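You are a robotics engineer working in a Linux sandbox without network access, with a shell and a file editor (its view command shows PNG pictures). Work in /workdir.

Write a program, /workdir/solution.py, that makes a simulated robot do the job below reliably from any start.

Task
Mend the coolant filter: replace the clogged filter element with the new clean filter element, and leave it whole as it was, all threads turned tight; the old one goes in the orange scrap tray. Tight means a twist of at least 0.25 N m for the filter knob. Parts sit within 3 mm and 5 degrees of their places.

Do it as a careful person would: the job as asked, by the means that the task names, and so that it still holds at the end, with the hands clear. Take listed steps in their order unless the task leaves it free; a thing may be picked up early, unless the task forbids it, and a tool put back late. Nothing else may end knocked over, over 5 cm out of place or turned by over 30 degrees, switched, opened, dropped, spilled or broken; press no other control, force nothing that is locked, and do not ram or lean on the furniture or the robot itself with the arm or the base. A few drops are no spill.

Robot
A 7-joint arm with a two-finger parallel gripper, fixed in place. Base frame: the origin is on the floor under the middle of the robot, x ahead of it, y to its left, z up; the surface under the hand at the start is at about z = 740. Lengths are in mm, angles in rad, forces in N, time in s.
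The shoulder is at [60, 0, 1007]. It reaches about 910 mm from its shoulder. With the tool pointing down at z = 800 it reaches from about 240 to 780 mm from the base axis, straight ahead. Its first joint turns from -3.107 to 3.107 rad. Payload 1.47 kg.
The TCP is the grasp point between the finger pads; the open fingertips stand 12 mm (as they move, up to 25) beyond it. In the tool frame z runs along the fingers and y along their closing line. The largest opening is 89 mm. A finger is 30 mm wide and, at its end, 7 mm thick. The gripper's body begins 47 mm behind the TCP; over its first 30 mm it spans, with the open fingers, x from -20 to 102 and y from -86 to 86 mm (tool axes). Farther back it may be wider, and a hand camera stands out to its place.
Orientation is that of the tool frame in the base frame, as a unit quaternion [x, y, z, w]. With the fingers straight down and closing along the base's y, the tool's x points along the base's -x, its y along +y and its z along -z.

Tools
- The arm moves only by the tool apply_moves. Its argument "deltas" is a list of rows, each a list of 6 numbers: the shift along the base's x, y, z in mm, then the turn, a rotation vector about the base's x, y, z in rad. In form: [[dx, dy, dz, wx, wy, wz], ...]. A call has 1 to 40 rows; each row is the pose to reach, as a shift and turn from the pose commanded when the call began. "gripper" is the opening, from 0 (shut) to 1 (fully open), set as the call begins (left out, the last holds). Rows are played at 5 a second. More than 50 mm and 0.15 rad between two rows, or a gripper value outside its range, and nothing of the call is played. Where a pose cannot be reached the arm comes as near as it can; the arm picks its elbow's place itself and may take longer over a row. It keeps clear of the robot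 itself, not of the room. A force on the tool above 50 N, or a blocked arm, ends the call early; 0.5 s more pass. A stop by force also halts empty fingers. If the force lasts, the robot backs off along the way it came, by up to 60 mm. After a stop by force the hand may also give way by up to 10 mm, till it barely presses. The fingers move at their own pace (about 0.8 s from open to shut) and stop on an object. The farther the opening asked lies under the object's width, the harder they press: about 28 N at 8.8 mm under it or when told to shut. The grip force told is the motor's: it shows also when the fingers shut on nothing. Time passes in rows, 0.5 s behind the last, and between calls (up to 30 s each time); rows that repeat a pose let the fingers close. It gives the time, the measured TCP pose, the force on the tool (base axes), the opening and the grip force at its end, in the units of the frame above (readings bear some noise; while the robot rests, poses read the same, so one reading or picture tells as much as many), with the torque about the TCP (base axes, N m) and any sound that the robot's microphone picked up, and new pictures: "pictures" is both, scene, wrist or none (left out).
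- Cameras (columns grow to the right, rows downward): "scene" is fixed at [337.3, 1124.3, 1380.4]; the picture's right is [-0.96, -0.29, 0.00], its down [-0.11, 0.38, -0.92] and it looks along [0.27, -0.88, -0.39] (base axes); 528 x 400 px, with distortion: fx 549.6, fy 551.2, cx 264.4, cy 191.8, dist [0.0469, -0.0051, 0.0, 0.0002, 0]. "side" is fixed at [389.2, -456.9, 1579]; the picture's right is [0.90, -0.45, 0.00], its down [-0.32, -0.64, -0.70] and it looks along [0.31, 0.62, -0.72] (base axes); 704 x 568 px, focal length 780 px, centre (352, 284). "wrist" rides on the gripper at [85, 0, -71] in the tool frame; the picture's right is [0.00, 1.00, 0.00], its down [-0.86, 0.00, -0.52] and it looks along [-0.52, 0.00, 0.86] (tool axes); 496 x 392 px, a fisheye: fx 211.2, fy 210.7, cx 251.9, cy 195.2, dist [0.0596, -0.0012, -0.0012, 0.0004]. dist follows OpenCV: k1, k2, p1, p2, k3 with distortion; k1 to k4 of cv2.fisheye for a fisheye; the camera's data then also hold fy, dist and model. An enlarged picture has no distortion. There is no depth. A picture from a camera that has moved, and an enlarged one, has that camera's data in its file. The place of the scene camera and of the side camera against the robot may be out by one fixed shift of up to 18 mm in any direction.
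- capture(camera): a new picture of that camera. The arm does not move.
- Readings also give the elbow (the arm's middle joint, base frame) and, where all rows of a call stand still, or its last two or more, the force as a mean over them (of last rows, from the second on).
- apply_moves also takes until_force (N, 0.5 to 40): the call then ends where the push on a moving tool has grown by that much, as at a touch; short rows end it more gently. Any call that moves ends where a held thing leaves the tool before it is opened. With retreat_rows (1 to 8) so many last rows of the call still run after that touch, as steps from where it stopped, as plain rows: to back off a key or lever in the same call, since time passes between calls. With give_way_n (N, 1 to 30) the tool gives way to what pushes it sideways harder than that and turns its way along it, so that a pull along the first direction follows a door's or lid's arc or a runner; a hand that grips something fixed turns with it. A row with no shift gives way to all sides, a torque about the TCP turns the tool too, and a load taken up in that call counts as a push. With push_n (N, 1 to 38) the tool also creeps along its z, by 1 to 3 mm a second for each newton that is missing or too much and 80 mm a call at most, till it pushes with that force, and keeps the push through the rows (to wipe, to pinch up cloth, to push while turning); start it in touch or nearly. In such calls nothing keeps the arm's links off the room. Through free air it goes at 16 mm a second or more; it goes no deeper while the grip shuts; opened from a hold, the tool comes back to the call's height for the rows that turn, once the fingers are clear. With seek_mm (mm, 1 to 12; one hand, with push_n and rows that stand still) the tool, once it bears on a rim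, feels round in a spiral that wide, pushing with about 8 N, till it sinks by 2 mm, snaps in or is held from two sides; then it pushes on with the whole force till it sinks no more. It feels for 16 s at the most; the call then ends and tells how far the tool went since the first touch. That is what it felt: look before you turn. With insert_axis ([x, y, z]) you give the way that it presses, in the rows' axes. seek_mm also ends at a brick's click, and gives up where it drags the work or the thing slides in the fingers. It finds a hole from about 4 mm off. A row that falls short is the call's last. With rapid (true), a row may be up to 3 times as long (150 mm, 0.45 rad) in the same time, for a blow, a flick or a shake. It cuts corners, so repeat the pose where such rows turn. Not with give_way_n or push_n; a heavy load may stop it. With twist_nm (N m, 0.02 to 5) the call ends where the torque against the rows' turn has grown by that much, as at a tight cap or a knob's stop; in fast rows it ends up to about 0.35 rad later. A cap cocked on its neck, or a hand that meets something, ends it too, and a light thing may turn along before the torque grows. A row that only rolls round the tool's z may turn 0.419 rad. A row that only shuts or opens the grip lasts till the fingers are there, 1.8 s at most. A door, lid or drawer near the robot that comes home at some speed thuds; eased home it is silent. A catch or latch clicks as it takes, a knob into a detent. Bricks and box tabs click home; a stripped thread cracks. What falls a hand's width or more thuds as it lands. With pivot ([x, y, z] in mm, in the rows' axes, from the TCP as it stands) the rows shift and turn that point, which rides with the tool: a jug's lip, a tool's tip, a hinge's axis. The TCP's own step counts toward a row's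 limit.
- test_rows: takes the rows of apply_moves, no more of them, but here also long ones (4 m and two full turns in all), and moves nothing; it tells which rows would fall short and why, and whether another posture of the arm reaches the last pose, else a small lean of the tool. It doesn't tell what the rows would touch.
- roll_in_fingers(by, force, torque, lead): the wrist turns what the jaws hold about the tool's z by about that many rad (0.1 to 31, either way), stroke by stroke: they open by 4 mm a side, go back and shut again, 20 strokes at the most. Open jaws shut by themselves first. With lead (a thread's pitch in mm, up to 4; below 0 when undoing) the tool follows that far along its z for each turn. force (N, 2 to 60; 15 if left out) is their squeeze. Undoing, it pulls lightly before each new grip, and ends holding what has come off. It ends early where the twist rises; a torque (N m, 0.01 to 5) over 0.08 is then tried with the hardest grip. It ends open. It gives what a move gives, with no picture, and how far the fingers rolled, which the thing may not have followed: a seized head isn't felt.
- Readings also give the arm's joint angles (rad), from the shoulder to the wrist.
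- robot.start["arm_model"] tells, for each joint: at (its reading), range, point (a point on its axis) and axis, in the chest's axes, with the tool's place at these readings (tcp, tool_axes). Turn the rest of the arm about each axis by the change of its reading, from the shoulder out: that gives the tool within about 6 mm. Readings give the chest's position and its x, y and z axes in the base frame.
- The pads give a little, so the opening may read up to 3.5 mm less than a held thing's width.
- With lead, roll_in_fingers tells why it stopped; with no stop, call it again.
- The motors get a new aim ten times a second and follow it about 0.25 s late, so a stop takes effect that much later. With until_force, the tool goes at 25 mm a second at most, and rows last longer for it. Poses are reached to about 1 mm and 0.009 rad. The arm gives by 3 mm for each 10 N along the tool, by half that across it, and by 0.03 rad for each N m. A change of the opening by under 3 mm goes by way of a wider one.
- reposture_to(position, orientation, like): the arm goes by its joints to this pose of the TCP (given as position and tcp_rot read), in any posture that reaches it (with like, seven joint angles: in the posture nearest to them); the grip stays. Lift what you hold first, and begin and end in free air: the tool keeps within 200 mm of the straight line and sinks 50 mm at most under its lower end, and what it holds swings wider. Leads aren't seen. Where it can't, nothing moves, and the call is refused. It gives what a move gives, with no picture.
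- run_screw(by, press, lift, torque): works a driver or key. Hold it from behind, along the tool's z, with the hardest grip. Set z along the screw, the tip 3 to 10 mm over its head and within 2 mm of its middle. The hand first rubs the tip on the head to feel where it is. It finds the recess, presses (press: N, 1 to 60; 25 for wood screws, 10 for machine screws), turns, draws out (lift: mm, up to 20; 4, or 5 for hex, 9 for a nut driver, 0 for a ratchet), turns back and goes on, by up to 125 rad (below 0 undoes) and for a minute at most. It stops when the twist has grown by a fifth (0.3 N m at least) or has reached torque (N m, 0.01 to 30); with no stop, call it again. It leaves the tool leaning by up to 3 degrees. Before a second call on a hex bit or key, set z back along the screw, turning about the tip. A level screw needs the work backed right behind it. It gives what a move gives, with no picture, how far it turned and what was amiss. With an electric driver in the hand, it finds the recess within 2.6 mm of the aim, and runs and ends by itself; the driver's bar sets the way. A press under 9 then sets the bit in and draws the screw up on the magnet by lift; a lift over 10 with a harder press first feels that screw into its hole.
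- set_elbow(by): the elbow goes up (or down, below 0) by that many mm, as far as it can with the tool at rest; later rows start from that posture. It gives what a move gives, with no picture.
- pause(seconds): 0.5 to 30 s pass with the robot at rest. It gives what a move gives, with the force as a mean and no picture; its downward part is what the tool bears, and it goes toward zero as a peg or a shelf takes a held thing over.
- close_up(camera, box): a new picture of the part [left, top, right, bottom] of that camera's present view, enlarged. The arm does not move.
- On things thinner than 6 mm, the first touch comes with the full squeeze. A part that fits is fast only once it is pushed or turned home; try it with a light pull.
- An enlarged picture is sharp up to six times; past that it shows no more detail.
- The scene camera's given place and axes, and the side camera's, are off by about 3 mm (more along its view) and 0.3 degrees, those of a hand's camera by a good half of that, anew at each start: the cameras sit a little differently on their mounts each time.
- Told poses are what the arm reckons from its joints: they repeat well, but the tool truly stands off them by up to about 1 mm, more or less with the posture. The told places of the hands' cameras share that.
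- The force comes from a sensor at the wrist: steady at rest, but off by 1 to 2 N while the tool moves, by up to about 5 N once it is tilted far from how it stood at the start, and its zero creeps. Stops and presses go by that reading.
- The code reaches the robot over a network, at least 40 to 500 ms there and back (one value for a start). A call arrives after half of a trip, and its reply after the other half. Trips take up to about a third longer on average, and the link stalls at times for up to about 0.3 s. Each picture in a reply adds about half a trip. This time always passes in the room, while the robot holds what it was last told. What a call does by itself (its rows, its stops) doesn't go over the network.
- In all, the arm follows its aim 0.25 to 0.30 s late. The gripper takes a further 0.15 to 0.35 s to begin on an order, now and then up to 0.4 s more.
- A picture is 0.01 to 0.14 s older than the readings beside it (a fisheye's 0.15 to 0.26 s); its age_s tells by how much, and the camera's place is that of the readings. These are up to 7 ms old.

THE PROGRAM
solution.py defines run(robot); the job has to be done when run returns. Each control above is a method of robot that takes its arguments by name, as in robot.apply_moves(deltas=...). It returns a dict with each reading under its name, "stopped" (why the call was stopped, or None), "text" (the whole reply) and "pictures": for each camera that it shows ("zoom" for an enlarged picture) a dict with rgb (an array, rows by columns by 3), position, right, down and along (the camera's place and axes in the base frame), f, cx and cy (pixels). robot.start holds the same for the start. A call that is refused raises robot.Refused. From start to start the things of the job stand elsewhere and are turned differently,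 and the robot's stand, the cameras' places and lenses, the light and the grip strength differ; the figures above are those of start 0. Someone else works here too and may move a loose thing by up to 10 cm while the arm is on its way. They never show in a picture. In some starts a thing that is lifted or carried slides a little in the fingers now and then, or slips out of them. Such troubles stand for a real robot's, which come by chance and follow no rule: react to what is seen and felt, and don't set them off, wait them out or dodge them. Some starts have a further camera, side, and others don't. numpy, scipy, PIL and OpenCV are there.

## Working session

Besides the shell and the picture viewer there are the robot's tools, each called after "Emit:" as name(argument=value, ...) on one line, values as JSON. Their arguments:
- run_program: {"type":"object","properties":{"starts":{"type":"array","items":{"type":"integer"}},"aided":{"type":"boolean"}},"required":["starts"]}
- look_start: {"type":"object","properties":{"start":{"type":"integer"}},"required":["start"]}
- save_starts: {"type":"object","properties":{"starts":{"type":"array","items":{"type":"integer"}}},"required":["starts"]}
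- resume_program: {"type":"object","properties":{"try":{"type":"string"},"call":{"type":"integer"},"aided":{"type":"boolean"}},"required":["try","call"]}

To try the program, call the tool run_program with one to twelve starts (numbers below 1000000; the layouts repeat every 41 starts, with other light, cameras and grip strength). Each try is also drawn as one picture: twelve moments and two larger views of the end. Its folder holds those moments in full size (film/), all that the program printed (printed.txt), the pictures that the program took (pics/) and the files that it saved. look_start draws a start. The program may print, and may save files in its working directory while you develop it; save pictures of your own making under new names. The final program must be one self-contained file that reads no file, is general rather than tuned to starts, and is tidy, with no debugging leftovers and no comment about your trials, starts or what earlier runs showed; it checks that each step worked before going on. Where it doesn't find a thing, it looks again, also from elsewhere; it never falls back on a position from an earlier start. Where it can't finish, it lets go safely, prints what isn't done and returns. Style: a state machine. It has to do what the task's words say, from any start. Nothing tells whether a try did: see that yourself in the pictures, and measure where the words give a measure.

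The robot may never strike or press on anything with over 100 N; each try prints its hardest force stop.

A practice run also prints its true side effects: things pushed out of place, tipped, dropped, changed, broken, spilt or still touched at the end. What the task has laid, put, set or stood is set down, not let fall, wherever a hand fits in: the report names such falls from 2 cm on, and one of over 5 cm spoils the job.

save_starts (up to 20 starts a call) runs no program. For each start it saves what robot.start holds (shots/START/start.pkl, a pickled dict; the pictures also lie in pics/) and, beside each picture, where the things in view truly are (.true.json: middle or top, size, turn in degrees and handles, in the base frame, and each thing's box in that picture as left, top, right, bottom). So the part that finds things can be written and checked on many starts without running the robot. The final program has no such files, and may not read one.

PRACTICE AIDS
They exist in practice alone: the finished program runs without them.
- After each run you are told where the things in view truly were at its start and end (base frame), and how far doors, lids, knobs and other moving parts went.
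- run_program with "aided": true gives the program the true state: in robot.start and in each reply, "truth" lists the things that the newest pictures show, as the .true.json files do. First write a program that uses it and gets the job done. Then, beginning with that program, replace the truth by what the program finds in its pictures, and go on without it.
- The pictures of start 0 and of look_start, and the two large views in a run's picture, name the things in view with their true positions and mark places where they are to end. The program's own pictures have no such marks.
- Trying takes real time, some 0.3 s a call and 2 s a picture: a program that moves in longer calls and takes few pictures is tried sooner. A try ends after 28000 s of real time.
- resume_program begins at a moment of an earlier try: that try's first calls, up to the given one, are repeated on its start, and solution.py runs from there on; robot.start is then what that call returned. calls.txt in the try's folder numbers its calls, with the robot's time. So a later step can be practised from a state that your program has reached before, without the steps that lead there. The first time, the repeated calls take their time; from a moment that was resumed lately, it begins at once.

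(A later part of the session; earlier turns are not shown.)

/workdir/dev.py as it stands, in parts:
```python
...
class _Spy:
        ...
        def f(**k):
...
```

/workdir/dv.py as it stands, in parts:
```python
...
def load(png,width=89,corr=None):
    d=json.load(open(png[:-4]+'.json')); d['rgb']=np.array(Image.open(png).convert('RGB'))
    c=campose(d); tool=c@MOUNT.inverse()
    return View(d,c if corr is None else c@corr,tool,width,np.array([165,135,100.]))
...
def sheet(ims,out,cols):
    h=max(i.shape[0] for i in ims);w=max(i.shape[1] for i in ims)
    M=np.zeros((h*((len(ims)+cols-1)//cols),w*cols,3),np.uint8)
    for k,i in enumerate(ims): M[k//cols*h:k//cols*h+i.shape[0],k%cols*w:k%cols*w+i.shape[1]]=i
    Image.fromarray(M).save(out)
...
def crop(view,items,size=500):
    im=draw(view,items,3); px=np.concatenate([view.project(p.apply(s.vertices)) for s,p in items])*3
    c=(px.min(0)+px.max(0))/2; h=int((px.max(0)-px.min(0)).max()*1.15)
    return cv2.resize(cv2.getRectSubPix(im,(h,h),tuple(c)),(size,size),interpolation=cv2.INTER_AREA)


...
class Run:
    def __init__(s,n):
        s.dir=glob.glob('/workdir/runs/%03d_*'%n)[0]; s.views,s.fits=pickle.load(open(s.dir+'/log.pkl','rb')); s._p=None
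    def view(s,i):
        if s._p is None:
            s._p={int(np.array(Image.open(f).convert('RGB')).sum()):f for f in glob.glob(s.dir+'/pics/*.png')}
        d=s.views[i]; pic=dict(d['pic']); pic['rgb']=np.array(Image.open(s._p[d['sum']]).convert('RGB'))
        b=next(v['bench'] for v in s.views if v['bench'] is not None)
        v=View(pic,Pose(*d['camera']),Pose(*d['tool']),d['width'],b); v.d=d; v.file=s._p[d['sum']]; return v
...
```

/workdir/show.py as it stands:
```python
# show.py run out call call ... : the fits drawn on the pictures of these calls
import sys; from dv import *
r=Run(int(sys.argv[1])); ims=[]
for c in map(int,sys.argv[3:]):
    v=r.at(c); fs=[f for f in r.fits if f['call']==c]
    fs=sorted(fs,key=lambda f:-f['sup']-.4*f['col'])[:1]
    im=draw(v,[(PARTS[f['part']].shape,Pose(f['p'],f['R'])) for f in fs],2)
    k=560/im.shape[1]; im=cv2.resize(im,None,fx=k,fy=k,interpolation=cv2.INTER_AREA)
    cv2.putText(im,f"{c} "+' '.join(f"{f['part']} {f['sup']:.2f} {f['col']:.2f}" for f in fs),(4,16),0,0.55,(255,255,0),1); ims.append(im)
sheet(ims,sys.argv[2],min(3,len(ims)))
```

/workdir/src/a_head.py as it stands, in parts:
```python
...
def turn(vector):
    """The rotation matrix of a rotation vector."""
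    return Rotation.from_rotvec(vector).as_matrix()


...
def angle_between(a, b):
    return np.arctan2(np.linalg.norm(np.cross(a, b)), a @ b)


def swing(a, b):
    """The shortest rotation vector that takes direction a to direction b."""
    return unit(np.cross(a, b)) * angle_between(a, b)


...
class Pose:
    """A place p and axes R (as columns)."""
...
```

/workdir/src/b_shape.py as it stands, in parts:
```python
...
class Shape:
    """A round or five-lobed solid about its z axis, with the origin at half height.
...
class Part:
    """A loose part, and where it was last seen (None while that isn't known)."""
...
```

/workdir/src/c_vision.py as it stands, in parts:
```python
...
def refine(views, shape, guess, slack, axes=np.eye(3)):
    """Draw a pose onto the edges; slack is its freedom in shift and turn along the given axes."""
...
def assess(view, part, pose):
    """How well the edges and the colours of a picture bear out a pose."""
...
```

```bash
cd /workdir && sed -n '/== START_KNOB/,$p' runs/009_start1/printed.txt | cut -c1-280 | grep -v '^ *$'; sed -n '/== FIT_ELEMENT/,/== FIT_BOWL/p' runs/009_start16/printed.txt | cut -c1-240
```

```text
== START_KNOB t=443.4 call=137
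   [138] t=445.7 2  p=[729.8, 130.6, 920.4] F=[-0.4, 0.7, -0.7] M=[-0.12, -0.06, 0.0] w=77.7 g=0.1 q7=-1.489
   [139] t=448.1 7 {'gripper': np.float64(0.68)} p=[580.8, 140.3, 920.1] F=[-0.4, 0.6, -0.1] M=[-0.11, -0.06, -0.01] w=60.9 g=0.0 q7=-1.225
   [140] t=450.3 6 {'gripper': np.float64(0.68)} p=[580.7, 140.4, 832.4] F=[-0.3, 1.0, 0.2] M=[-0.16, -0.06, 0.0] w=60.9 g=0.1 q7=-1.182
  FIT [141] knob n=8 p=[580.58 140.35 754.98] ax=[ 0. -0.  1.] tilt=0.2 sup=0.78 col=0.87 intool=[ 0.1  -0.42 77.99] lean=-0.3 err=[-1.42 -0.65 -0.02] ttilt=0 0.3s
   [142] t=452.7 2  p=[580.4, 140.7, 818.3] F=[-0.2, 0.5, -0.1] M=[-0.07, -0.04, 0.0] w=60.9 g=0.1 q7=-1.175
   [143] t=456.4 13 {'until_force': 6} p=[580.8, 140.7, 773.2] F=[-0.2, 0.6, -0.4] M=[-0.1, -0.04, 0.0] w=60.9 g=0.2 q7=-1.15
  FIT [144] knob n=8 p=[580.55 140.07 755.06] ax=[-0. -0.  1.] tilt=0.1 sup=0.86 col=0.81 intool=[-0.37 -0.46 18.12] lean=-0.2 err=[-1.45 -0.93  0.06] ttilt=0 0.3s
   [145] t=459.2 2 {'gripper': 0.28} p=[580.7, 140.7, 773.1] F=[0.0, 0.5, -0.1] M=[-0.08, 0.01, 0.0] w=36.8 g=28.1 q7=-1.15
   [146] t=461.4 6 {'until_force': 18} p=[580.8, 140.3, 783.4] F=[-0.2, 0.9, -0.5] M=[-0.14, -0.04, -0.01] w=36.8 g=27.5 q7=-1.155
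   [147] t=464.2 9  p=[581.0, 140.7, 920.4] F=[0.3, 0.7, -0.4] M=[-0.11, 0.04, 0.0] w=36.8 g=27.5 q7=-1.216
  FIT [148] knob n=3 p=[580.8  140.14 902.46] ax=[-0.  0.  1.] tilt=0.1 sup=0.78 col=0.80 intool=[-0.41 -0.32 18.18] lean=-0.0 err=[-1.2  -0.86  0.46] ttilt=0 0.2s
   [149] t=468.6 13  p=[729.5, 129.5, 920.2] F=[-0.3, 0.2, -0.5] M=[-0.03, -0.05, -0.01] w=36.8 g=28.3 q7=-2.37
  FIT [150] knob n=3 p=[729.73 129.26 902.43] ax=[ 0. -0.  1.] tilt=0.0 sup=0.80 col=0.62 intool=[-0.31 -0.31 18.06] lean=-0.1 err=[-0.27 -1.74  0.43] ttilt=0 0.2s
   [151] t=470.8 2  p=[729.2, 129.5, 906.7] F=[-0.2, 0.4, -0.4] M=[-0.06, -0.03, 0.0] w=36.8 g=28.1 q7=-2.363
   [152] t=472.3 2 {'until_force': 5} p=[729.6, 129.9, 902.2] F=[-0.2, 0.4, -0.7] M=[-0.06, -0.04, 0.01] w=36.8 g=27.9 q7=-2.361
   [153] t=475.2 14 {'until_force': 5} p=[729.6, 129.5, 897.9] F=[0.8, 0.6, 0.0] M=[-0.2, -0.07, -0.02] w=36.8 g=28.1 q7=-2.36 stopped in row 10: TOUCH
   [154] t=477.3 10 {'until_force': 5} p=[729.6, 129.5, 897.9] F=[1.3, 0.3, 0.6] M=[-0.18, 0.01, -0.01] w=36.8 g=27.8 q7=-2.36 stopped in row 6: TOUCH
  FIT [155] knob n=3 p=[730.02 129.15 879.74] ax=[-0.  0.  1.] tilt=0.1 sup=0.74 col=0.69 intool=[-0.43 -0.28 18.32] lean=0.0 err=[-0.98 -1.85 -0.26] ttilt=0 0.2s
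   [156] t=479.7 3 {'push_n': 5} p=[729.6, 129.5, 898.0] F=[0.7, -0.6, 5.1] M=[-0.22, 0.11, 0.02] w=36.8 g=27.6 q7=-2.36
   [157] t=484.6 20 {'twist_nm': 0.2, 'push_n': 5} p=[729.7, 129.2, 897.5] F=[-3.0, -2.0, 4.5] M=[-0.09, 0.06, 0.02] w=36.8 g=28.0 q7=-0.009
   [158] t=489.6 20 {'twist_nm': 0.2, 'push_n': 5} p=[730.1, 129.0, 897.2] F=[-3.9, -1.5, 4.8] M=[-0.34, -0.13, 0.02] w=36.8 g=28.0 q7=2.363
   [159] t=493.1 17 {'until_force': 12} p=[730.2, 129.1, 897.3] F=[0.9, -1.6, -2.3] M=[-0.15, 0.01, 0.02] w=36.5 g=27.6 q7=2.365 stopped in row 12: TOUCH
   [160] t=494.9 2 {'gripper': 0.68} p=[729.7, 131.1, 897.8] F=[0.1, 0.4, -0.1] M=[-0.06, 0.0, 0.0] w=61.2 g=0.0 q7=2.365
   [161] t=497.3 7  p=[729.7, 130.5, 957.1] F=[0.1, 0.6, -0.2] M=[-0.07, 0.02, 0.0] w=61.2 g=0.0 q7=2.389
  FIT [162] knob n=8 p=[730.27 128.32 879.13] ax=[-0.    0.01  1.  ] tilt=0.3 sup=0.71 col=0.89 intool=[ 0.87 -1.33 78.33] lean=-0.2 err=[ 1.27 -2.68  0.13] ttilt=0 0.4s
== SCREW_KNOB t=497.3 call=162
   [163] t=504.1 24 {'gripper': np.float64(0.68)} p=[729.4, 129.7, 957.5] F=[0.0, 0.7, -0.4] M=[-0.11, 0.0, -0.01] w=61.2 g=0.0 q7=-0.332
   [164] t=507.5 12 {'gripper': np.float64(0.68)} p=[730.1, 129.3, 957.9] F=[0.2, 0.4, -0.5] M=[-0.06, 0.02, 0.0] w=61.2 g=0.1 q7=-1.511
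  FIT [165] knob n=8 p=[729.99 128.64 878.73] ax=[-0. -0.  1.] tilt=0.1 sup=0.72 col=0.84 intool=[-0.18 -0.52 78.99] lean=-0.2 err=[ 0.99 -2.36 -0.27] ttilt=0 0.3s
   [166] t=509.8 2  p=[729.2, 130.7, 926.1] F=[-0.1, 0.3, 0.2] M=[-0.05, -0.02, 0.0] w=61.2 g=0.0 q7=-1.501
   [167] t=512.5 9 {'until_force': 6} p=[729.6, 130.1, 897.2] F=[-0.6, 0.4, 0.1] M=[-0.06, -0.08, 0.0] w=61.2 g=0.1 q7=-1.496
   [168] t=580.3 roll_in_fingers {'by': 31, 'force': 20, 'torque': 0.42, 'lead': 1.25} p=[729.5, 130.4, 896.8] F=[0.0, 0.3, -0.1] M=[-0.04, 0.0, 0.01] w=52.5 g=0.1 q7=2.827 fingers rolled: 20.246 strokes: 7
   [169] t=581.6 2  p=[729.3, 130.1, 921.7] F=[0.0, 0.7, 0.0] M=[-0.1, 0.0, 0.0] w=52.5 g=0.0 q7=2.836
   [170] t=587.4 24 {'gripper': np.float64(0.68)} p=[730.2, 130.4, 942.9] F=[-0.2, 0.7, -0.4] M=[-0.11, -0.02, 0.01] w=61.2 g=0.1 q7=0.154
   [171] t=591.5 16 {'gripper': np.float64(0.68)} p=[729.9, 130.1, 956.5] F=[0.0, 0.3, 0.0] M=[-0.04, 0.01, 0.01] w=61.2 g=0.1 q7=-1.494
  FIT [172] knob n=8 p=[729.87 129.49 875.15] ax=[0. 0. 1.] tilt=0.1 sup=0.69 col=0.89 intool=[-0.65 -0.54 81.63] lean=-0.2 err=[-1.13 -1.51  0.15] ttilt=0 0.3s
   [173] t=593.9 2  p=[729.5, 129.6, 923.2] F=[0.0, 0.7, 0.0] M=[-0.1, 0.01, 0.0] w=61.2 g=0.0 q7=-1.484
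   [174] t=597.0 10 {'until_force': 6} p=[729.2, 129.4, 893.2] F=[0.1, 0.2, -0.2] M=[-0.02, 0.02, 0.01] w=61.2 g=0.1 q7=-1.477
   [175] t=637.9 roll_in_fingers {'by': 31, 'force': 20, 'torque': 0.42, 'lead': 1.25} p=[729.8, 129.3, 892.5] F=[0.1, 0.6, 0.1] M=[-0.09, 0.02, 0.01] w=53.1 g=0.1 q7=0.19 fingers rolled: 8.604 strokes: 5 stopped: the twist at the wrist rose to the torque asked for
   [176] t=639.4 2  p=[730.1, 129.1, 921.2] F=[0.1, 0.4, -0.6] M=[-0.05, 0.02, 0.01] w=53.1 g=0.0 q7=0.19
   [177] t=644.0 18 {'gripper': np.float64(0.68)} p=[729.5, 129.4, 951.9] F=[0.2, 1.0, -0.4] M=[-0.13, 0.03, 0.0] w=61.2 g=0.0 q7=-1.491
  FIT [178] knob n=8 p=[729.87 129.99 874.6 ] ax=[-0.   -0.02  1.  ] tilt=1.4 sup=0.77 col=0.89 intool=[ 0.81  0.14 77.87] lean=-1.4 err=[-0.13  0.99  1.6 ] ttilt=0 0.3s
== TRY_KNOB t=644.0 call=178
   [179] t=646.4 2 {'gripper': np.float64(0.68)} p=[729.9, 129.3, 952.7] F=[-0.1, 0.7, 0.0] M=[-0.09, -0.02, 0.0] w=61.2 g=0.1 q7=-1.491
  FIT [180] knob n=8 p=[729.85 129.9  873.84] ax=[-0.02 -0.02  1.  ] tilt=1.4 sup=0.76 col=0.90 intool=[ 0.47 -0.14 78.99] lean=-1.0 err=[-0.15  0.9   0.84] ttilt=0 0.3s
   [181] t=648.8 2  p=[730.2, 129.4, 921.2] F=[0.2, 0.6, -0.3] M=[-0.08, 0.03, 0.01] w=61.2 g=0.1 q7=-1.482
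   [182] t=651.5 9 {'until_force': 6} p=[729.3, 129.8, 891.6] F=[-0.1, 0.6, 0.0] M=[-0.09, -0.02, 0.01] w=61.2 g=0.1 q7=-1.473
   [183] t=653.5 2 {'gripper': 0.28} p=[729.2, 129.7, 892.0] F=[-3.1, -0.4, 2.6] M=[-0.05, 0.03, -0.09] w=36.8 g=27.9 q7=-1.473
   [184] t=659.7 40 {'twist_nm': 0.35} p=[728.8, 128.4, 891.6] F=[1.2, 0.6, -0.1] M=[-0.08, 0.38, -0.05] w=35.7 g=24.7 q7=-1.293 stopped in row 15: the torque grew by the amount asked; the commanded pose is now the measured one
   [185] t=661.7 2 {'gripper': 0.68} p=[728.8, 128.3, 891.5] F=[0.0, 0.7, 0.2] M=[-0.1, 0.0, 0.0] w=61.2 g=0.0 q7=-1.293
   [186] t=664.0 7  p=[728.6, 128.3, 951.4] F=[0.1, 0.5, 0.0] M=[-0.07, 0.02, 0.0] w=61.2 g=0.0 q7=-1.307
  FIT [187] knob n=8 p=[730.19 129.45 873.6 ] ax=[-0.01 -0.01  1.  ] tilt=1.1 sup=0.70 col=0.91 intool=[ 1.1   1.54 78.12] lean=-0.7 err=[0.19 0.45 0.6 ] ttilt=0 0.4s
== INSPECT t=664.0 call=187
   [188] t=669.2 16 {'gripper': 1.0} p=[454.3, 36.3, 1146.8] F=[-0.1, 1.0, -0.3] M=[-0.12, -0.05, -0.07] w=88.7 g=0.1 q7=-0.129
  TRAY (array([628., 360., 744.]), 120) ([629.0, 367.0, 744.0], -58.0)
  FIT [190] clogged element n=39 p=[628.67 362.83 776.03] ax=[-0.   -0.01  1.  ] tilt=0.8 sup=0.86 col=0.66 intool=[ -15.01 -309.7   422.79] lean=30.7 err=[ 0.67  1.83 -2.97] ttilt=0 0.6s
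Done: the clean element is in, the knob holds 0.35 N m, the old element is in the tray.
END INSPECT {}
== FIT_ELEMENT t=343.8 call=99
   [100] t=345.9 5  p=[551.9, 189.5, 920.8] F=[0.2, 0.0, -0.2] M=[0.0, 0.05, -0.01] w=66.1 g=0.1 q7=-1.613
   [101] t=349.6 15 {'gripper': np.float64(0.74)} p=[798.0, -64.4, 922.8] F=[0.8, 0.3, 0.1] M=[-0.03, 0.14, 0.01] w=66.1 g=0.0 q7=-0.897
   [102] t=351.2 5 {'gripper': np.float64(0.74)} p=[798.6, -64.1, 854.6] F=[0.5, 0.5, -0.2] M=[-0.04, 0.09, -0.01] w=66.1 g=0.0 q7=-0.929
  FIT [103] clean element n=1 p=[815.59 -50.64 776.14] ax=[0.   0.02 1.  ] tilt=0.9 sup=0.84 col=0.98 intool=[-6.38  1.07 81.12] lean=20.7 err=[ 1.59 -1.64  1.14] ttilt=0 0.3s
   [104] t=352.7 2  p=[801.4, -63.1, 841.8] F=[0.6, 0.4, -0.2] M=[-0.04, 0.11, 0.0] w=66.1 g=0.0 q7=-0.93
   [105] t=355.9 13 {'until_force': 6} p=[812.9, -52.8, 799.6] F=[0.5, 0.4, 0.0] M=[-0.04, 0.1, 0.0] w=66.1 g=0.1 q7=-0.923
  FIT [106] clean element n=1 p=[815.59 -50.2  775.97] ax=[-0.01  0.    1.  ] tilt=0.5 sup=0.86 col=0.98 intool=[-4.67  0.31 23.54] lean=19.7 err=[ 1.59 -1.2   0.97] ttilt=0 0.3s
   [107] t=358.0 2 {'gripper': 0.34} p=[812.9, -52.7, 799.8] F=[0.4, 0.4, 0.0] M=[-0.01, 0.12, 0.01] w=43.9 g=27.8 q7=-0.923
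   [108] t=359.8 6 {'until_force': 18} p=[812.5, -52.6, 808.9] F=[0.6, 0.3, -0.7] M=[-0.02, 0.1, 0.01] w=43.9 g=27.9 q7=-0.92
   [109] t=362.1 8  p=[813.3, -52.8, 938.2] F=[0.7, 0.4, -0.7] M=[-0.03, 0.11, 0.0] w=43.9 g=28.2 q7=-0.859
  FIT [110] clean element n=3 p=[815.51 -50.78 914.57] ax=[0.   0.01 1.  ] tilt=0.9 sup=0.77 col=0.99 intool=[-5.3   0.59 23.68] lean=20.8 err=[ 0.51 -0.78  0.57] ttilt=0 0.3s
   [111] t=366.6 16  p=[499.3, -123.4, 939.0] F=[0.6, -0.1, -0.5] M=[0.03, 0.1, 0.03] w=43.9 g=27.4 q7=-1.998
   [113] t=369.0 7  p=[499.0, -123.6, 838.8] F=[0.7, 0.0, -0.4] M=[0.01, 0.1, 0.04] w=43.9 g=27.9 q7=-2.066
  FIT [114] clean element n=3 p=[ 499.89 -119.26  815.29] ax=[-0.   -0.02  1.  ] tilt=1.1 sup=0.84 col=0.99 intool=[-4.51  0.53 23.69] lean=19.7 err=[ 0.89 -0.26  0.29] ttilt=1 0.3s
   [115] t=372.3 11 {'until_force': 5} p=[498.6, -123.2, 803.6] F=[0.5, 0.1, -0.4] M=[0.0, 0.08, 0.02] w=43.9 g=28.2 q7=-2.066
   [116] t=374.1 14 {'until_force': 3} p=[499.0, -123.7, 799.2] F=[0.7, -0.1, 0.0] M=[0.0, 0.09, 0.04] w=43.9 g=28.2 q7=-2.07 stopped in row 6: TOUCH
   [117] t=375.3 11 {'until_force': 3} p=[498.9, -123.7, 799.2] F=[0.4, -0.1, 0.3] M=[0.02, 0.08, 0.04] w=43.9 g=27.7 q7=-2.07 stopped in row 3: TOUCH
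   [118] t=377.0 2 {'gripper': 0.74} p=[498.9, -123.7, 799.2] F=[0.5, -0.1, 0.0] M=[0.04, 0.07, 0.03] w=66.1 g=0.1 q7=-2.07
   [119] t=379.0 7  p=[495.6, -143.9, 855.6] F=[0.5, -0.2, 0.0] M=[0.05, 0.07, 0.03] w=66.1 g=0.1 q7=-2.066
  FIT [120] clean element n=1 p=[ 499.43 -119.75  775.44] ax=[-0. -0.  1.] tilt=0.2 sup=0.85 col=0.99 intool=[-3.89  0.29 83.65] lean=19.4 err=[1.43 0.25 0.44] ttilt=0 0.3s
   [121] t=381.3 5  p=[495.6, -143.5, 923.2] F=[0.6, 0.1, -0.1] M=[0.01, 0.09, 0.03] w=66.1 g=0.1 q7=-2.025
   [122] t=383.1 6 {'gripper': np.float64(0.74)} p=[499.6, -120.0, 920.6] F=[0.3, 0.0, -0.3] M=[0.0, 0.06, 0.0] w=66.1 g=0.1 q7=-1.592
   [123] t=384.8 5 {'gripper': np.float64(0.74)} p=[499.2, -119.9, 860.4] F=[0.4, 0.0, -0.4] M=[0.0, 0.08, 0.0] w=66.1 g=0.2 q7=-1.559
  FIT [124] clean element n=1 p=[ 499.36 -120.35  775.62] ax=[-0.  0.  1.] tilt=0.3 sup=0.83 col=1.00 intool=[-0.69  0.35 84.87] lean=0.3 err=[ 1.36 -0.35  0.62] ttilt=0 0.3s
   [125] t=386.3 2  p=[499.7, -120.1, 846.3] F=[0.3, -0.1, -0.3] M=[0.0, 0.06, -0.01] w=66.1 g=0.0 q7=-1.538
   [126] t=389.5 13 {'until_force': 6} p=[499.1, -120.7, 800.5] F=[0.2, -0.1, -0.1] M=[0.01, 0.05, -0.01] w=66.1 g=0.1 q7=-1.497
  FIT [127] clean element n=1 p=[ 499.06 -120.72  774.88] ax=[-0.01 -0.01  1.  ] tilt=0.6 sup=0.88 col=0.99 intool=[-0.31  0.28 25.72] lean=-0.7 err=[ 1.06 -0.72 -0.12] ttilt=0 0.3s
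   [128] t=391.0 2  p=[499.5, -120.7, 799.5] F=[0.3, 0.1, -0.2] M=[-0.01, 0.05, -0.01] w=66.1 g=0.1 q7=-1.496
   [129] t=392.6 2 {'gripper': 0.34} p=[499.5, -120.7, 799.6] F=[0.3, 0.0, -0.3] M=[-0.01, 0.05, 0.0] w=43.6 g=28.3 q7=-1.496
   [130] t=394.5 6 {'until_force': 18} p=[499.5, -121.0, 810.2] F=[0.3, 0.0, -0.8] M=[-0.01, 0.05, -0.01] w=43.6 g=27.5 q7=-1.508
   [131] t=396.9 9  p=[499.0, -121.3, 940.7] F=[0.3, -0.1, -0.7] M=[0.01, 0.06, -0.01] w=43.6 g=28.2 q7=-1.599
  FIT [132] clean element n=3 p=[ 498.9  -121.46  915.52] ax=[-0.   -0.01  1.  ] tilt=0.8 sup=0.85 col=0.99 intool=[-0.4   0.37 25.02] lean=-0.8 err=[ 0.9  -0.46 -0.48] ttilt=0 0.2s
   [133] t=400.2 11  p=[680.3, -19.9, 939.3] F=[0.5, -0.2, -0.7] M=[0.03, 0.07, -0.02] w=43.6 g=27.8 q7=-1.424
  FIT [134] clean element n=3 p=[680.44 -20.17 914.94] ax=[-0. -0.  1.] tilt=0.2 sup=0.83 col=0.78 intool=[-0.19  0.48 24.91] lean=-0.9 err=[ 0.44 -1.17 -0.06] ttilt=1 0.2s
   [135] t=401.6 2  p=[680.4, -20.0, 933.9] F=[0.2, -0.1, -0.9] M=[0.0, 0.05, -0.02] w=43.6 g=27.9 q7=-1.422
   [136] t=402.7 2 {'until_force': 5} p=[680.5, -19.9, 930.7] F=[0.2, 0.0, -0.9] M=[-0.01, 0.05, -0.01] w=43.6 g=28.3 q7=-1.422
   [137] t=405.1 9 {'until_force': 5} p=[680.0, -19.3, 923.2] F=[0.2, -0.1, -0.7] M=[0.02, 0.04, -0.01] w=43.6 g=28.0 q7=-1.419
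   [138] t=407.3 8 {'until_force': 5} p=[680.2, -19.5, 900.8] F=[0.5, -0.2, -0.9] M=[0.03, 0.08, 0.0] w=43.6 g=28.2 q7=-1.412
   [139] t=409.8 9 {'until_force': 5} p=[680.7, -19.7, 893.2] F=[0.2, -0.2, -0.8] M=[0.03, 0.03, -0.01] w=43.6 g=27.9 q7=-1.41
   [140] t=413.2 14 {'until_force': 5} p=[680.2, -20.2, 839.9] F=[0.6, -0.6, -1.1] M=[0.03, 0.06, 0.0] w=43.6 g=28.3 q7=-1.393
   [141] t=415.6 14 {'until_force': 5} p=[680.6, -20.0, 836.2] F=[-0.2, -0.7, 0.1] M=[0.02, 0.03, 0.0] w=43.6 g=28.2 q7=-1.391 stopped in row 9: TOUCH
   [142] t=417.4 10 {'until_force': 5} p=[680.5, -20.0, 836.2] F=[-0.1, -0.9, 0.4] M=[0.04, 0.04, -0.01] w=43.6 g=28.0 q7=-1.391 stopped in row 6: TOUCH
  FIT [143] clean element n=3 p=[680.43 -20.31 811.29] ax=[0. 0. 1.] tilt=0.0 sup=0.82 col=0.57 intool=[-0.39  0.49 24.98] lean=-0.8 err=[ 0.43 -1.31  0.29] ttilt=0 0.3s
   [144] t=419.5 2 {'gripper': 0.74} p=[680.6, -19.7, 836.1] F=[0.0, -0.3, -0.5] M=[0.04, 0.01, -0.01] w=65.5 g=0.0 q7=-1.391
   [145] t=421.5 7  p=[680.5, -18.5, 896.3] F=[0.3, -0.1, -0.5] M=[0.01, 0.05, -0.01] w=65.5 g=0.0 q7=-1.412
  FIT [146] clean element n=1 p=[680.93 -19.73 811.79] ax=[-0.  0.  1.] tilt=0.2 sup=0.80 col=0.70 intool=[ 0.01  1.15 84.44] lean=-0.6 err=[ 0.93 -0.73  0.79] ttilt=0 0.2s
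== FIT_BOWL t=421.5 call=146
```

View /workdir/runs/009_start16/film.png

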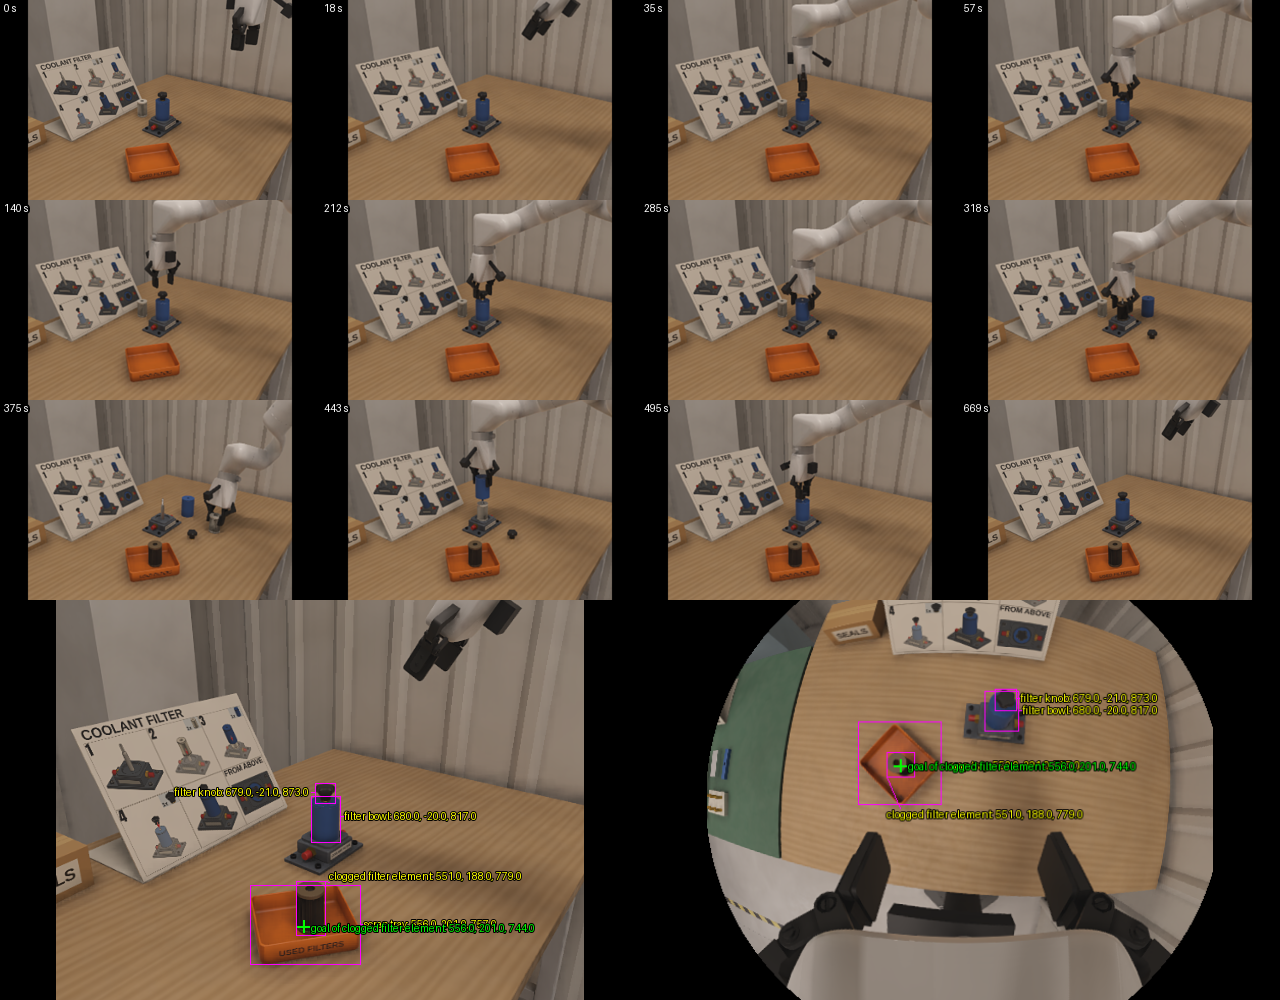

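```bash
cd /workdir && cat > t3.py <<'EOF'
from dv import *
for d in ('runs/009_start1','runs/009_start4','runs/009_start16'):
    views,fits=pickle.load(open(d+'/log.pkl','rb'))
    print(d,[(f['call'],f['truth']['yaw'],f['truth']['centre'][2],round(f['p'][2],1)) for f in fits if f['part']=='knob'])
print(fits[-2]['truth'])
EOF
python3 t3.py; grep -h -A12 '== TRY' runs/009_start4/printed.txt runs/009_start16/printed.txt | grep '^   \[' | cut -c1-200
sed -i "s#s.dir=glob.glob('/workdir/runs/%03d_\*'%n)\[0\]#s.dir=sorted(glob.glob('/workdir/runs/'+(n if isinstance(n,str) else '%03d_*'%n)))[0]#" dv.py; sed -i 's/Run(int(sys.argv\[1\]))/Run(sys.argv[1])/' show.py
python3 show.py 009_start1 v/a.png 172 178 187
cp solution.py /tmp/sol_dev.py
cat > solution.py <<'EOF'
import numpy as np
def run(robot):
    def knob():
        r=robot.capture(camera='wrist'); return [(t['yaw'],t['centre']) for t in r['truth'] if 'knob' in t['name']]
    print(robot.start['moment'],knob())
    r=robot.apply_moves(deltas=[[0]*6]*2,gripper=0.0); print(r['moment'],r['width'],r['grasp_force'])
    for k in range(24):
        r=robot.apply_moves(deltas=[[0,0,0,0,0,-0.04]]*3)
        print(k,r['moment'],r['force'],r['width'],r['grasp_force'],r['joint angles'][6],r['stopped'],[l for l in r['text'].split('\n') if 'sound' in l],knob() if k%2 else '')
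EOF
```

```text
runs/009_start1 [(17, -90.0, 873.0, np.float64(874.1)), (23, -9.0, 876.0, np.float64(876.5)), (29, 72.0, 879.0, np.float64(878.6)), (35, 152.0, 902.0, np.float64(901.9)), (39, 71.0, 795.0, np.float64(795.3)), (45, 71.0, 755.0, np.float64(754.9)), (141, 71.0, 755.0, np.float64(755.0)), (144, 71.0, 755.0, np.float64(755.1)), (148, 72.0, 902.0, np.float64(902.5)), (150, 137.0, 902.0, np.float64(902.4)), (155, 136.0, 880.0, np.float64(879.7)), (162, -151.0, 879.0, np.float64(879.1)), (165, -151.0, 879.0, np.float64(878.7)), (172, 130.0, 875.0, np.float64(875.2)), (178, -19.0, 873.0, np.float64(874.6)), (180, -19.0, 873.0, np.float64(873.8)), (187, -20.0, 873.0, np.float64(873.6))]
runs/009_start4 [(17, -90.0, 873.0, np.float64(872.8)), (23, -9.0, 876.0, np.float64(876.8)), (29, 70.0, 879.0, np.float64(878.7)), (35, 149.0, 902.0, np.float64(902.2)), (39, 77.0, 795.0, np.float64(794.9)), (45, 77.0, 755.0, np.float64(754.5)), (141, 77.0, 755.0, np.float64(754.4)), (144, 77.0, 755.0, np.float64(754.9)), (148, 77.0, 903.0, np.float64(902.7)), (150, 127.0, 903.0, np.float64(902.8)), (155, 127.0, 880.0, np.float64(879.9)), (162, -160.0, 879.0, np.float64(878.9)), (165, -160.0, 879.0, np.float64(879.6)), (172, 119.0, 875.0, np.float64(876.4)), (178, -27.0, 873.0, np.float64(873.8)), (180, -27.0, 873.0, np.float64(873.9)), (187, -28.0, 873.0, np.float64(873.8))]
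runs/009_start16 [(26, -90.0, 873.0, np.float64(873.2)), (35, 0.0, 876.0, np.float64(875.8)), (41, 79.0, 879.0, np.float64(879.3)), (47, 160.0, 902.0, np.float64(901.5)), (51, 72.0, 796.0, np.float64(795.1)), (57, 72.0, 755.0, np.float64(754.6)), (175, 72.0, 755.0, np.float64(754.8)), (178, 72.0, 755.0, np.float64(754.6)), (182, 72.0, 903.0, np.float64(903.0)), (184, 123.0, 903.0, np.float64(903.2)), (189, 123.0, 880.0, np.float64(879.8)), (196, -164.0, 879.0, np.float64(879.9)), (199, -164.0, 879.0, np.float64(878.8)), (206, 116.0, 875.0, np.float64(875.8)), (212, -33.0, 873.0, np.float64(873.0)), (214, -33.0, 873.0, np.float64(873.8)), (221, -34.0, 873.0, np.float64(873.3))]
{'name': 'clogged filter element', 'centre': [551.0, 188.0, 779.0], 'size': [44.0, 44.0, 70.0], 'yaw': -58.0, 'tilt': 0, 'foot_top_z': [744.0, 814.0]}
   [179] t=631.7 2 {'gripper': np.float64(0.68)} p=[730.0, 29.6, 951.8] F=[-0.3, -0.2, -0.4] M=[0.04, -0.05, -0.01] w=61.2 g=0.1 q7=-1.485
   [181] t=634.1 2  p=[730.2, 29.3, 921.0] F=[-0.3, 0.0, -0.4] M=[-0.01, -0.05, -0.01] w=61.2 g=0.0 q7=-1.478
   [182] t=636.8 9 {'until_force': 6} p=[730.1, 29.8, 891.9] F=[-0.3, 0.3, -0.3] M=[-0.04, -0.05, -0.01] w=61.2 g=0.1 q7=-1.471
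   [183] t=638.7 2 {'gripper': 0.28} p=[729.6, 29.8, 892.1] F=[-2.7, -0.6, 1.5] M=[0.04, 0.31, -0.12] w=36.9 g=28.0 q7=-1.47
   [184] t=645.0 40 {'twist_nm': 0.35} p=[728.8, 28.5, 891.7] F=[-0.4, -0.4, 0.1] M=[0.07, 0.36, -0.1] w=35.6 g=25.2 q7=-1.295 stopped in row 15: the torque grew by the amount asked; the commanded pos
   [185] t=646.9 2 {'gripper': 0.68} p=[728.8, 28.5, 891.7] F=[-0.1, 0.2, -0.3] M=[-0.04, -0.02, -0.01] w=61.2 g=0.1 q7=-1.304
   [186] t=649.2 7  p=[729.0, 28.4, 951.9] F=[-0.6, -0.1, -0.4] M=[0.01, -0.09, -0.01] w=61.2 g=0.1 q7=-1.316
   [188] t=654.0 15 {'gripper': 1.0} p=[454.2, 36.9, 1145.6] F=[-1.2, -0.5, -1.1] M=[0.06, -0.24, 0.02] w=88.8 g=0.0 q7=-0.169
   [213] t=647.3 2 {'gripper': np.float64(0.68)} p=[681.4, -20.4, 950.5] F=[-0.2, -0.4, -0.4] M=[0.06, -0.01, 0.0] w=61.2 g=0.0 q7=-1.492
   [215] t=649.0 2  p=[680.5, -20.1, 922.1] F=[-0.2, -0.2, -0.5] M=[0.02, 0.0, 0.0] w=61.2 g=0.2 q7=-1.496
   [216] t=651.6 10 {'until_force': 6} p=[680.7, -20.3, 891.1] F=[-0.1, -0.2, -0.5] M=[0.03, 0.0, 0.0] w=61.2 g=0.2 q7=-1.489
   [217] t=653.2 2 {'gripper': 0.28} p=[680.3, -20.3, 891.4] F=[0.5, -0.1, -0.6] M=[0.01, 0.35, -0.03] w=36.7 g=28.2 q7=-1.489
   [218] t=658.6 40 {'twist_nm': 0.35} p=[679.6, -20.2, 891.0] F=[-1.2, 0.1, -0.5] M=[-0.04, -0.44, -0.12] w=35.6 g=25.7 q7=-1.293 stopped in row 16: the torque grew by the amount asked; the commanded
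   [219] t=660.0 2 {'gripper': 0.68} p=[679.6, -20.2, 890.9] F=[0.0, -0.3, -0.5] M=[0.05, 0.01, 0.01] w=61.2 g=0.2 q7=-1.293
   [220] t=662.1 7  p=[680.1, -20.2, 950.8] F=[0.0, -0.3, -0.6] M=[0.05, 0.01, 0.0] w=61.2 g=0.0 q7=-1.302
   [222] t=666.0 14 {'gripper': 1.0} p=[453.1, 37.1, 1146.3] F=[0.3, 0.7, -0.7] M=[-0.07, 0.04, -0.05] w=88.7 g=0.0 q7=-0.183
```

Emit:
resume_program(try="009_start1", call=182, aided=true)

```text
start 1: the program ran to its end; ended at 700 s after 38 calls; force stops 0; side effects: cf knob is still touched; picture: runs/010_start1/film.png
truly, at the start (base frame, mm): clean filter element middle [591.0, 26.0, 775.0], turned 129.0 degrees; filter bowl middle [730.0, 130.0, 817.0], turned -90.0 degrees; filter knob middle [729.0, 130.0, 873.0], turned -90.0 degrees; orange scrap tray top [629.0, 367.0, 744.0], turned -58.0 degrees
truly, at the end (base frame, mm): clean filter element middle [731.0, 130.0, 811.0], turned 144.0 degrees; filter bowl middle [730.0, 131.0, 817.0], turned -94.0 degrees; filter knob middle [729.0, 129.0, 873.0], turned -24.0 degrees; clogged filter element middle [628.0, 361.0, 779.0], turned -72.0 degrees; orange scrap tray top [629.0, 367.0, 744.0], turned -58.0 degrees; filter leaflet middle [1002.0, 24.0, 873.0], turned -87.0 degrees; scrap tray middle [629.0, 367.0, 757.0], turned -58.0 degrees
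[-0.09, -0.02, 0.01] [(-19.0, [730.0, 129.0, 873.0])]
[-0.12, -0.06, 0.04] 36.8 27.7
0 [-0.09, 0.1, 0.15] [-2.5, -0.1, 1.3] 36.5 27.2 -1.443 None [] 
1 [-0.08, 0.06, 0.13] [1.6, 0.6, -0.3] 36.5 27.1 -1.405 None [] [(-19.0, [730.0, 129.0, 873.0])]
2 [-0.07, 0.05, 0.2] [-5.9, -2.0, 2.4] 36.0 26.3 -1.367 None [] 
3 [-0.06, -0.27, 0.17] [-5.1, -1.4, 1.2] 35.7 25.8 -1.328 None [] [(-20.0, [730.0, 129.0, 873.0])]
4 [-0.08, -0.4, 0.19] [-5.6, -1.2, 0.7] 35.7 25.3 -1.297 None [] 
5 [-0.18, -0.31, 0.39] [-4.9, -0.7, 0.7] 35.7 24.5 -1.264 None [] [(-20.0, [730.0, 129.0, 873.0])]
6 [-0.08, -0.05, 0.56] [-8.4, -1.6, 2.5] 35.7 24.9 -1.229 None [] 
7 [-0.02, 0.12, 0.47] [0.5, 2.1, -0.4] 36.0 25.6 -1.19 None [] [(-22.0, [730.0, 129.0, 873.0])]
8 [-0.02, 0.11, 0.59] [-3.9, 1.7, 0.0] 36.5 26.3 -1.15 None [] 
9 [-0.13, -0.22, 0.53] [-5.6, 0.5, 0.4] 36.5 27.5 -1.114 None [] [(-22.0, [730.0, 129.0, 873.0])]
10 [-0.19, -0.34, 0.42] [-6.4, 0.0, -0.5] 36.8 27.5 -1.079 None [] 
11 [-0.14, -0.29, 0.38] [-4.5, 0.0, -0.2] 36.8 28.2 -1.035 None [] [(-23.0, [729.0, 129.0, 873.0])]
12 [-0.18, -0.2, 0.39] [-6.0, -0.1, -0.2] 37.1 27.6 -0.998 None [] 
13 [0.05, 0.32, 0.34] [-0.2, 0.0, -0.1] 37.1 27.9 -0.956 None [] [(-23.0, [729.0, 129.0, 873.0])]
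14 [0.03, 0.33, 0.36] [1.9, 0.2, -0.5] 37.1 27.8 -0.923 None [] 
15 [0.02, 0.08, 0.29] [3.3, 1.0, -0.4] 37.1 28.0 -0.885 None [] [(-24.0, [729.0, 129.0, 873.0])]
16 [0.05, 0.25, 0.25] [2.6, 0.7, -0.5] 37.1 27.8 -0.846 None [] 
17 [-0.03, 0.19, 0.28] [1.5, 0.2, 0.6] 37.1 28.0 -0.805 None [] [(-24.0, [729.0, 129.0, 873.0])]
18 [0.01, 0.24, 0.2] [5.8, 0.0, -0.4] 36.8 28.1 -0.761 None [] 
19 [-0.1, -0.41, 0.13] [4.5, -0.4, -0.2] 36.8 27.6 -0.73 None [] [(-24.0, [729.0, 129.0, 873.0])]
20 [-0.16, -0.16, 0.17] [3.2, -0.3, -0.2] 36.5 26.9 -0.684 None [] 
21 [-0.02, 0.32, 0.01] [6.1, 0.2, -0.2] 36.0 25.6 -0.648 None [] [(-24.0, [729.0, 129.0, 873.0])]
22 [-0.15, -0.36, 0.07] [3.5, -0.5, -0.5] 35.7 25.0 -0.611 None [] 
23 [0.09, 0.16, 0.26] [4.4, -2.7, 0.2] 35.7 24.8 -0.579 None [] [(-24.0, [729.0, 129.0, 873.0])]
```

View /workdir/v/a.png

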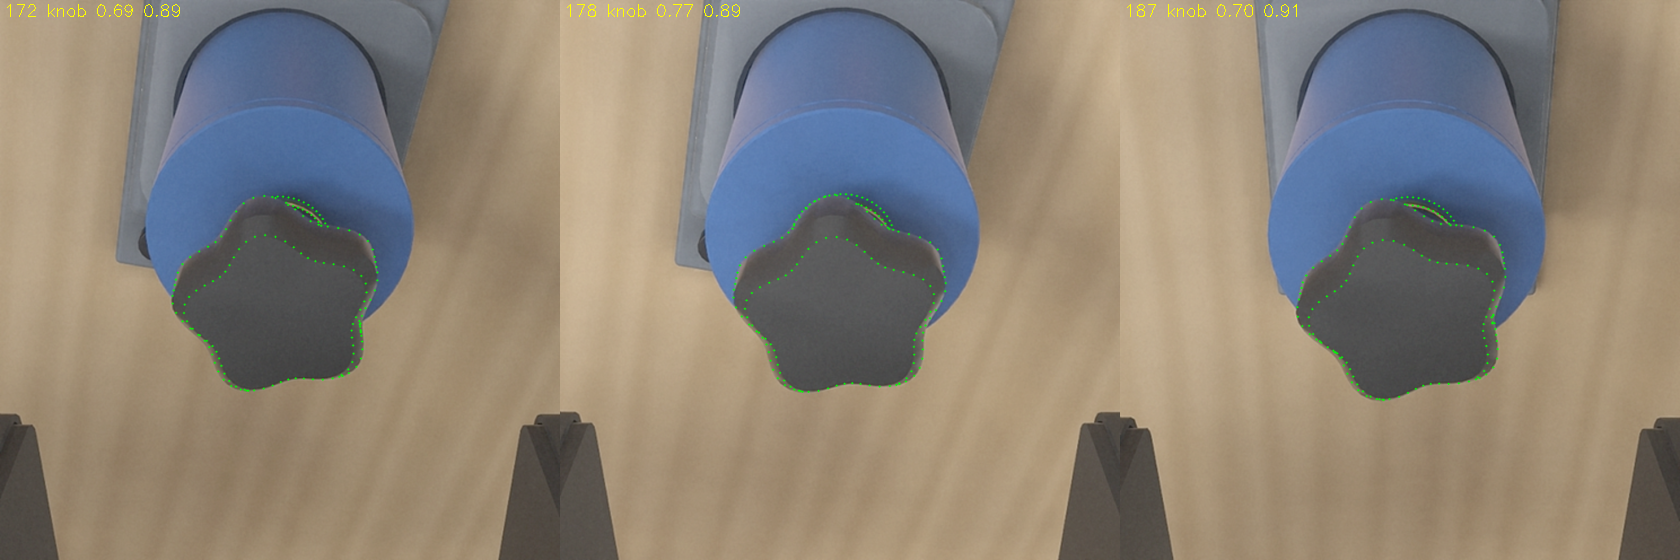

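```bash
cd /workdir && cp /tmp/sol_dev.py solution.py && cat > t4.py <<'EOF'
from dv import *
from scipy.optimize import minimize
data=[]
for n in ('009_start1','009_start4','009_start16'):
    r=Run(n)
    for f in r.fits:
        if f['part']=='knob': data.append((r.view(f['view']),Pose(f['p'],f['R']),f))
def shape(q):
    rw,rh,z0,dz,r,l,c0,c1,dz1=q
    return Shape([(0,4,0,0),(0,rw,0,1),(2,rw,0,0),(2.6,rh,0,1),(z0,rh,0,0),(z0,r*c0,l*c0,0),(z0+dz,r,l,0),(30-dz1,r,l,0),(30,r*c1,l*c1,1),(30,1,0,0)])
def ev(q,sub=data[::2],verbose=False):
    s=shape(q); P=Part('k',s,looks_black); out=[]
    for v,p,f in sub:
        up=Pose(p.p,turn(swing(p.axis,Z))@p.R)
        a=assess(v,P,refine([v],s,up,[5,5,5,.05,.05,.3] if verbose else [5,5,5,.002,.002,.3]))
        out.append((a.support,a.pose.p[2]-f['truth']['centre'][2],np.degrees(angle_between(a.pose.axis,Z))))
    out=np.array(out)
    if verbose: print(np.round(q,2),out.mean(0),out.std(0),np.abs(out).max(0),out.min(0))
    return out[:,0].mean()-0.03*abs(out[:,1].mean())
q=np.array([10.5,10,16,3,17.3,2.15,.879,.879,3]); ev(q,data,True)
st=np.array([.4,.4,.7,.7,.15,.12,.02,.01,.5]); best=ev(q)
for it in range(4):
    for k in range(len(q)):
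        for s in (1,-1):
            t=q.copy(); t[k]+=s*st[k]; e=ev(t)
            if e>best+.001: best,q=e,t; break
    print(best,q,flush=True)
ev(q,data,True)
s=shape(q)
sheet([crop(v,[(s,refine([v],s,p,[5,5,5,.05,.05,.3]))],400) for v,p,f in [data[i] for i in (0,3,4,5,7,10,14,24)]],'v/a.png',4)
EOF
timeout 560 python3 t4.py
```

```text
[10.5  10.   16.    3.   17.3   2.15  0.88  0.88  3.  ] [0.75 0.06 0.43] [0.05 0.44 0.39] [0.87 1.45 1.77] [ 0.65 -0.95  0.03]
0.7999361610804139 [10.5  10.   15.3   3.   17.3   2.03  0.88  0.87  3.  ]
0.8260449019942617 [10.1  10.   15.3   3.   17.45  1.91  0.86  0.87  3.  ]
0.8322371183788023 [10.1  10.   15.3   3.7  17.45  1.91  0.86  0.87  3.  ]
0.8322371183788023 [10.1  10.   15.3   3.7  17.45  1.91  0.86  0.87  3.  ]
[10.1  10.   15.3   3.7  17.45  1.91  0.86  0.87  3.  ] [0.84 0.19 0.5 ] [0.04 0.33 0.21] [0.92 0.95 1.11] [ 0.75 -0.58  0.1 ]
```

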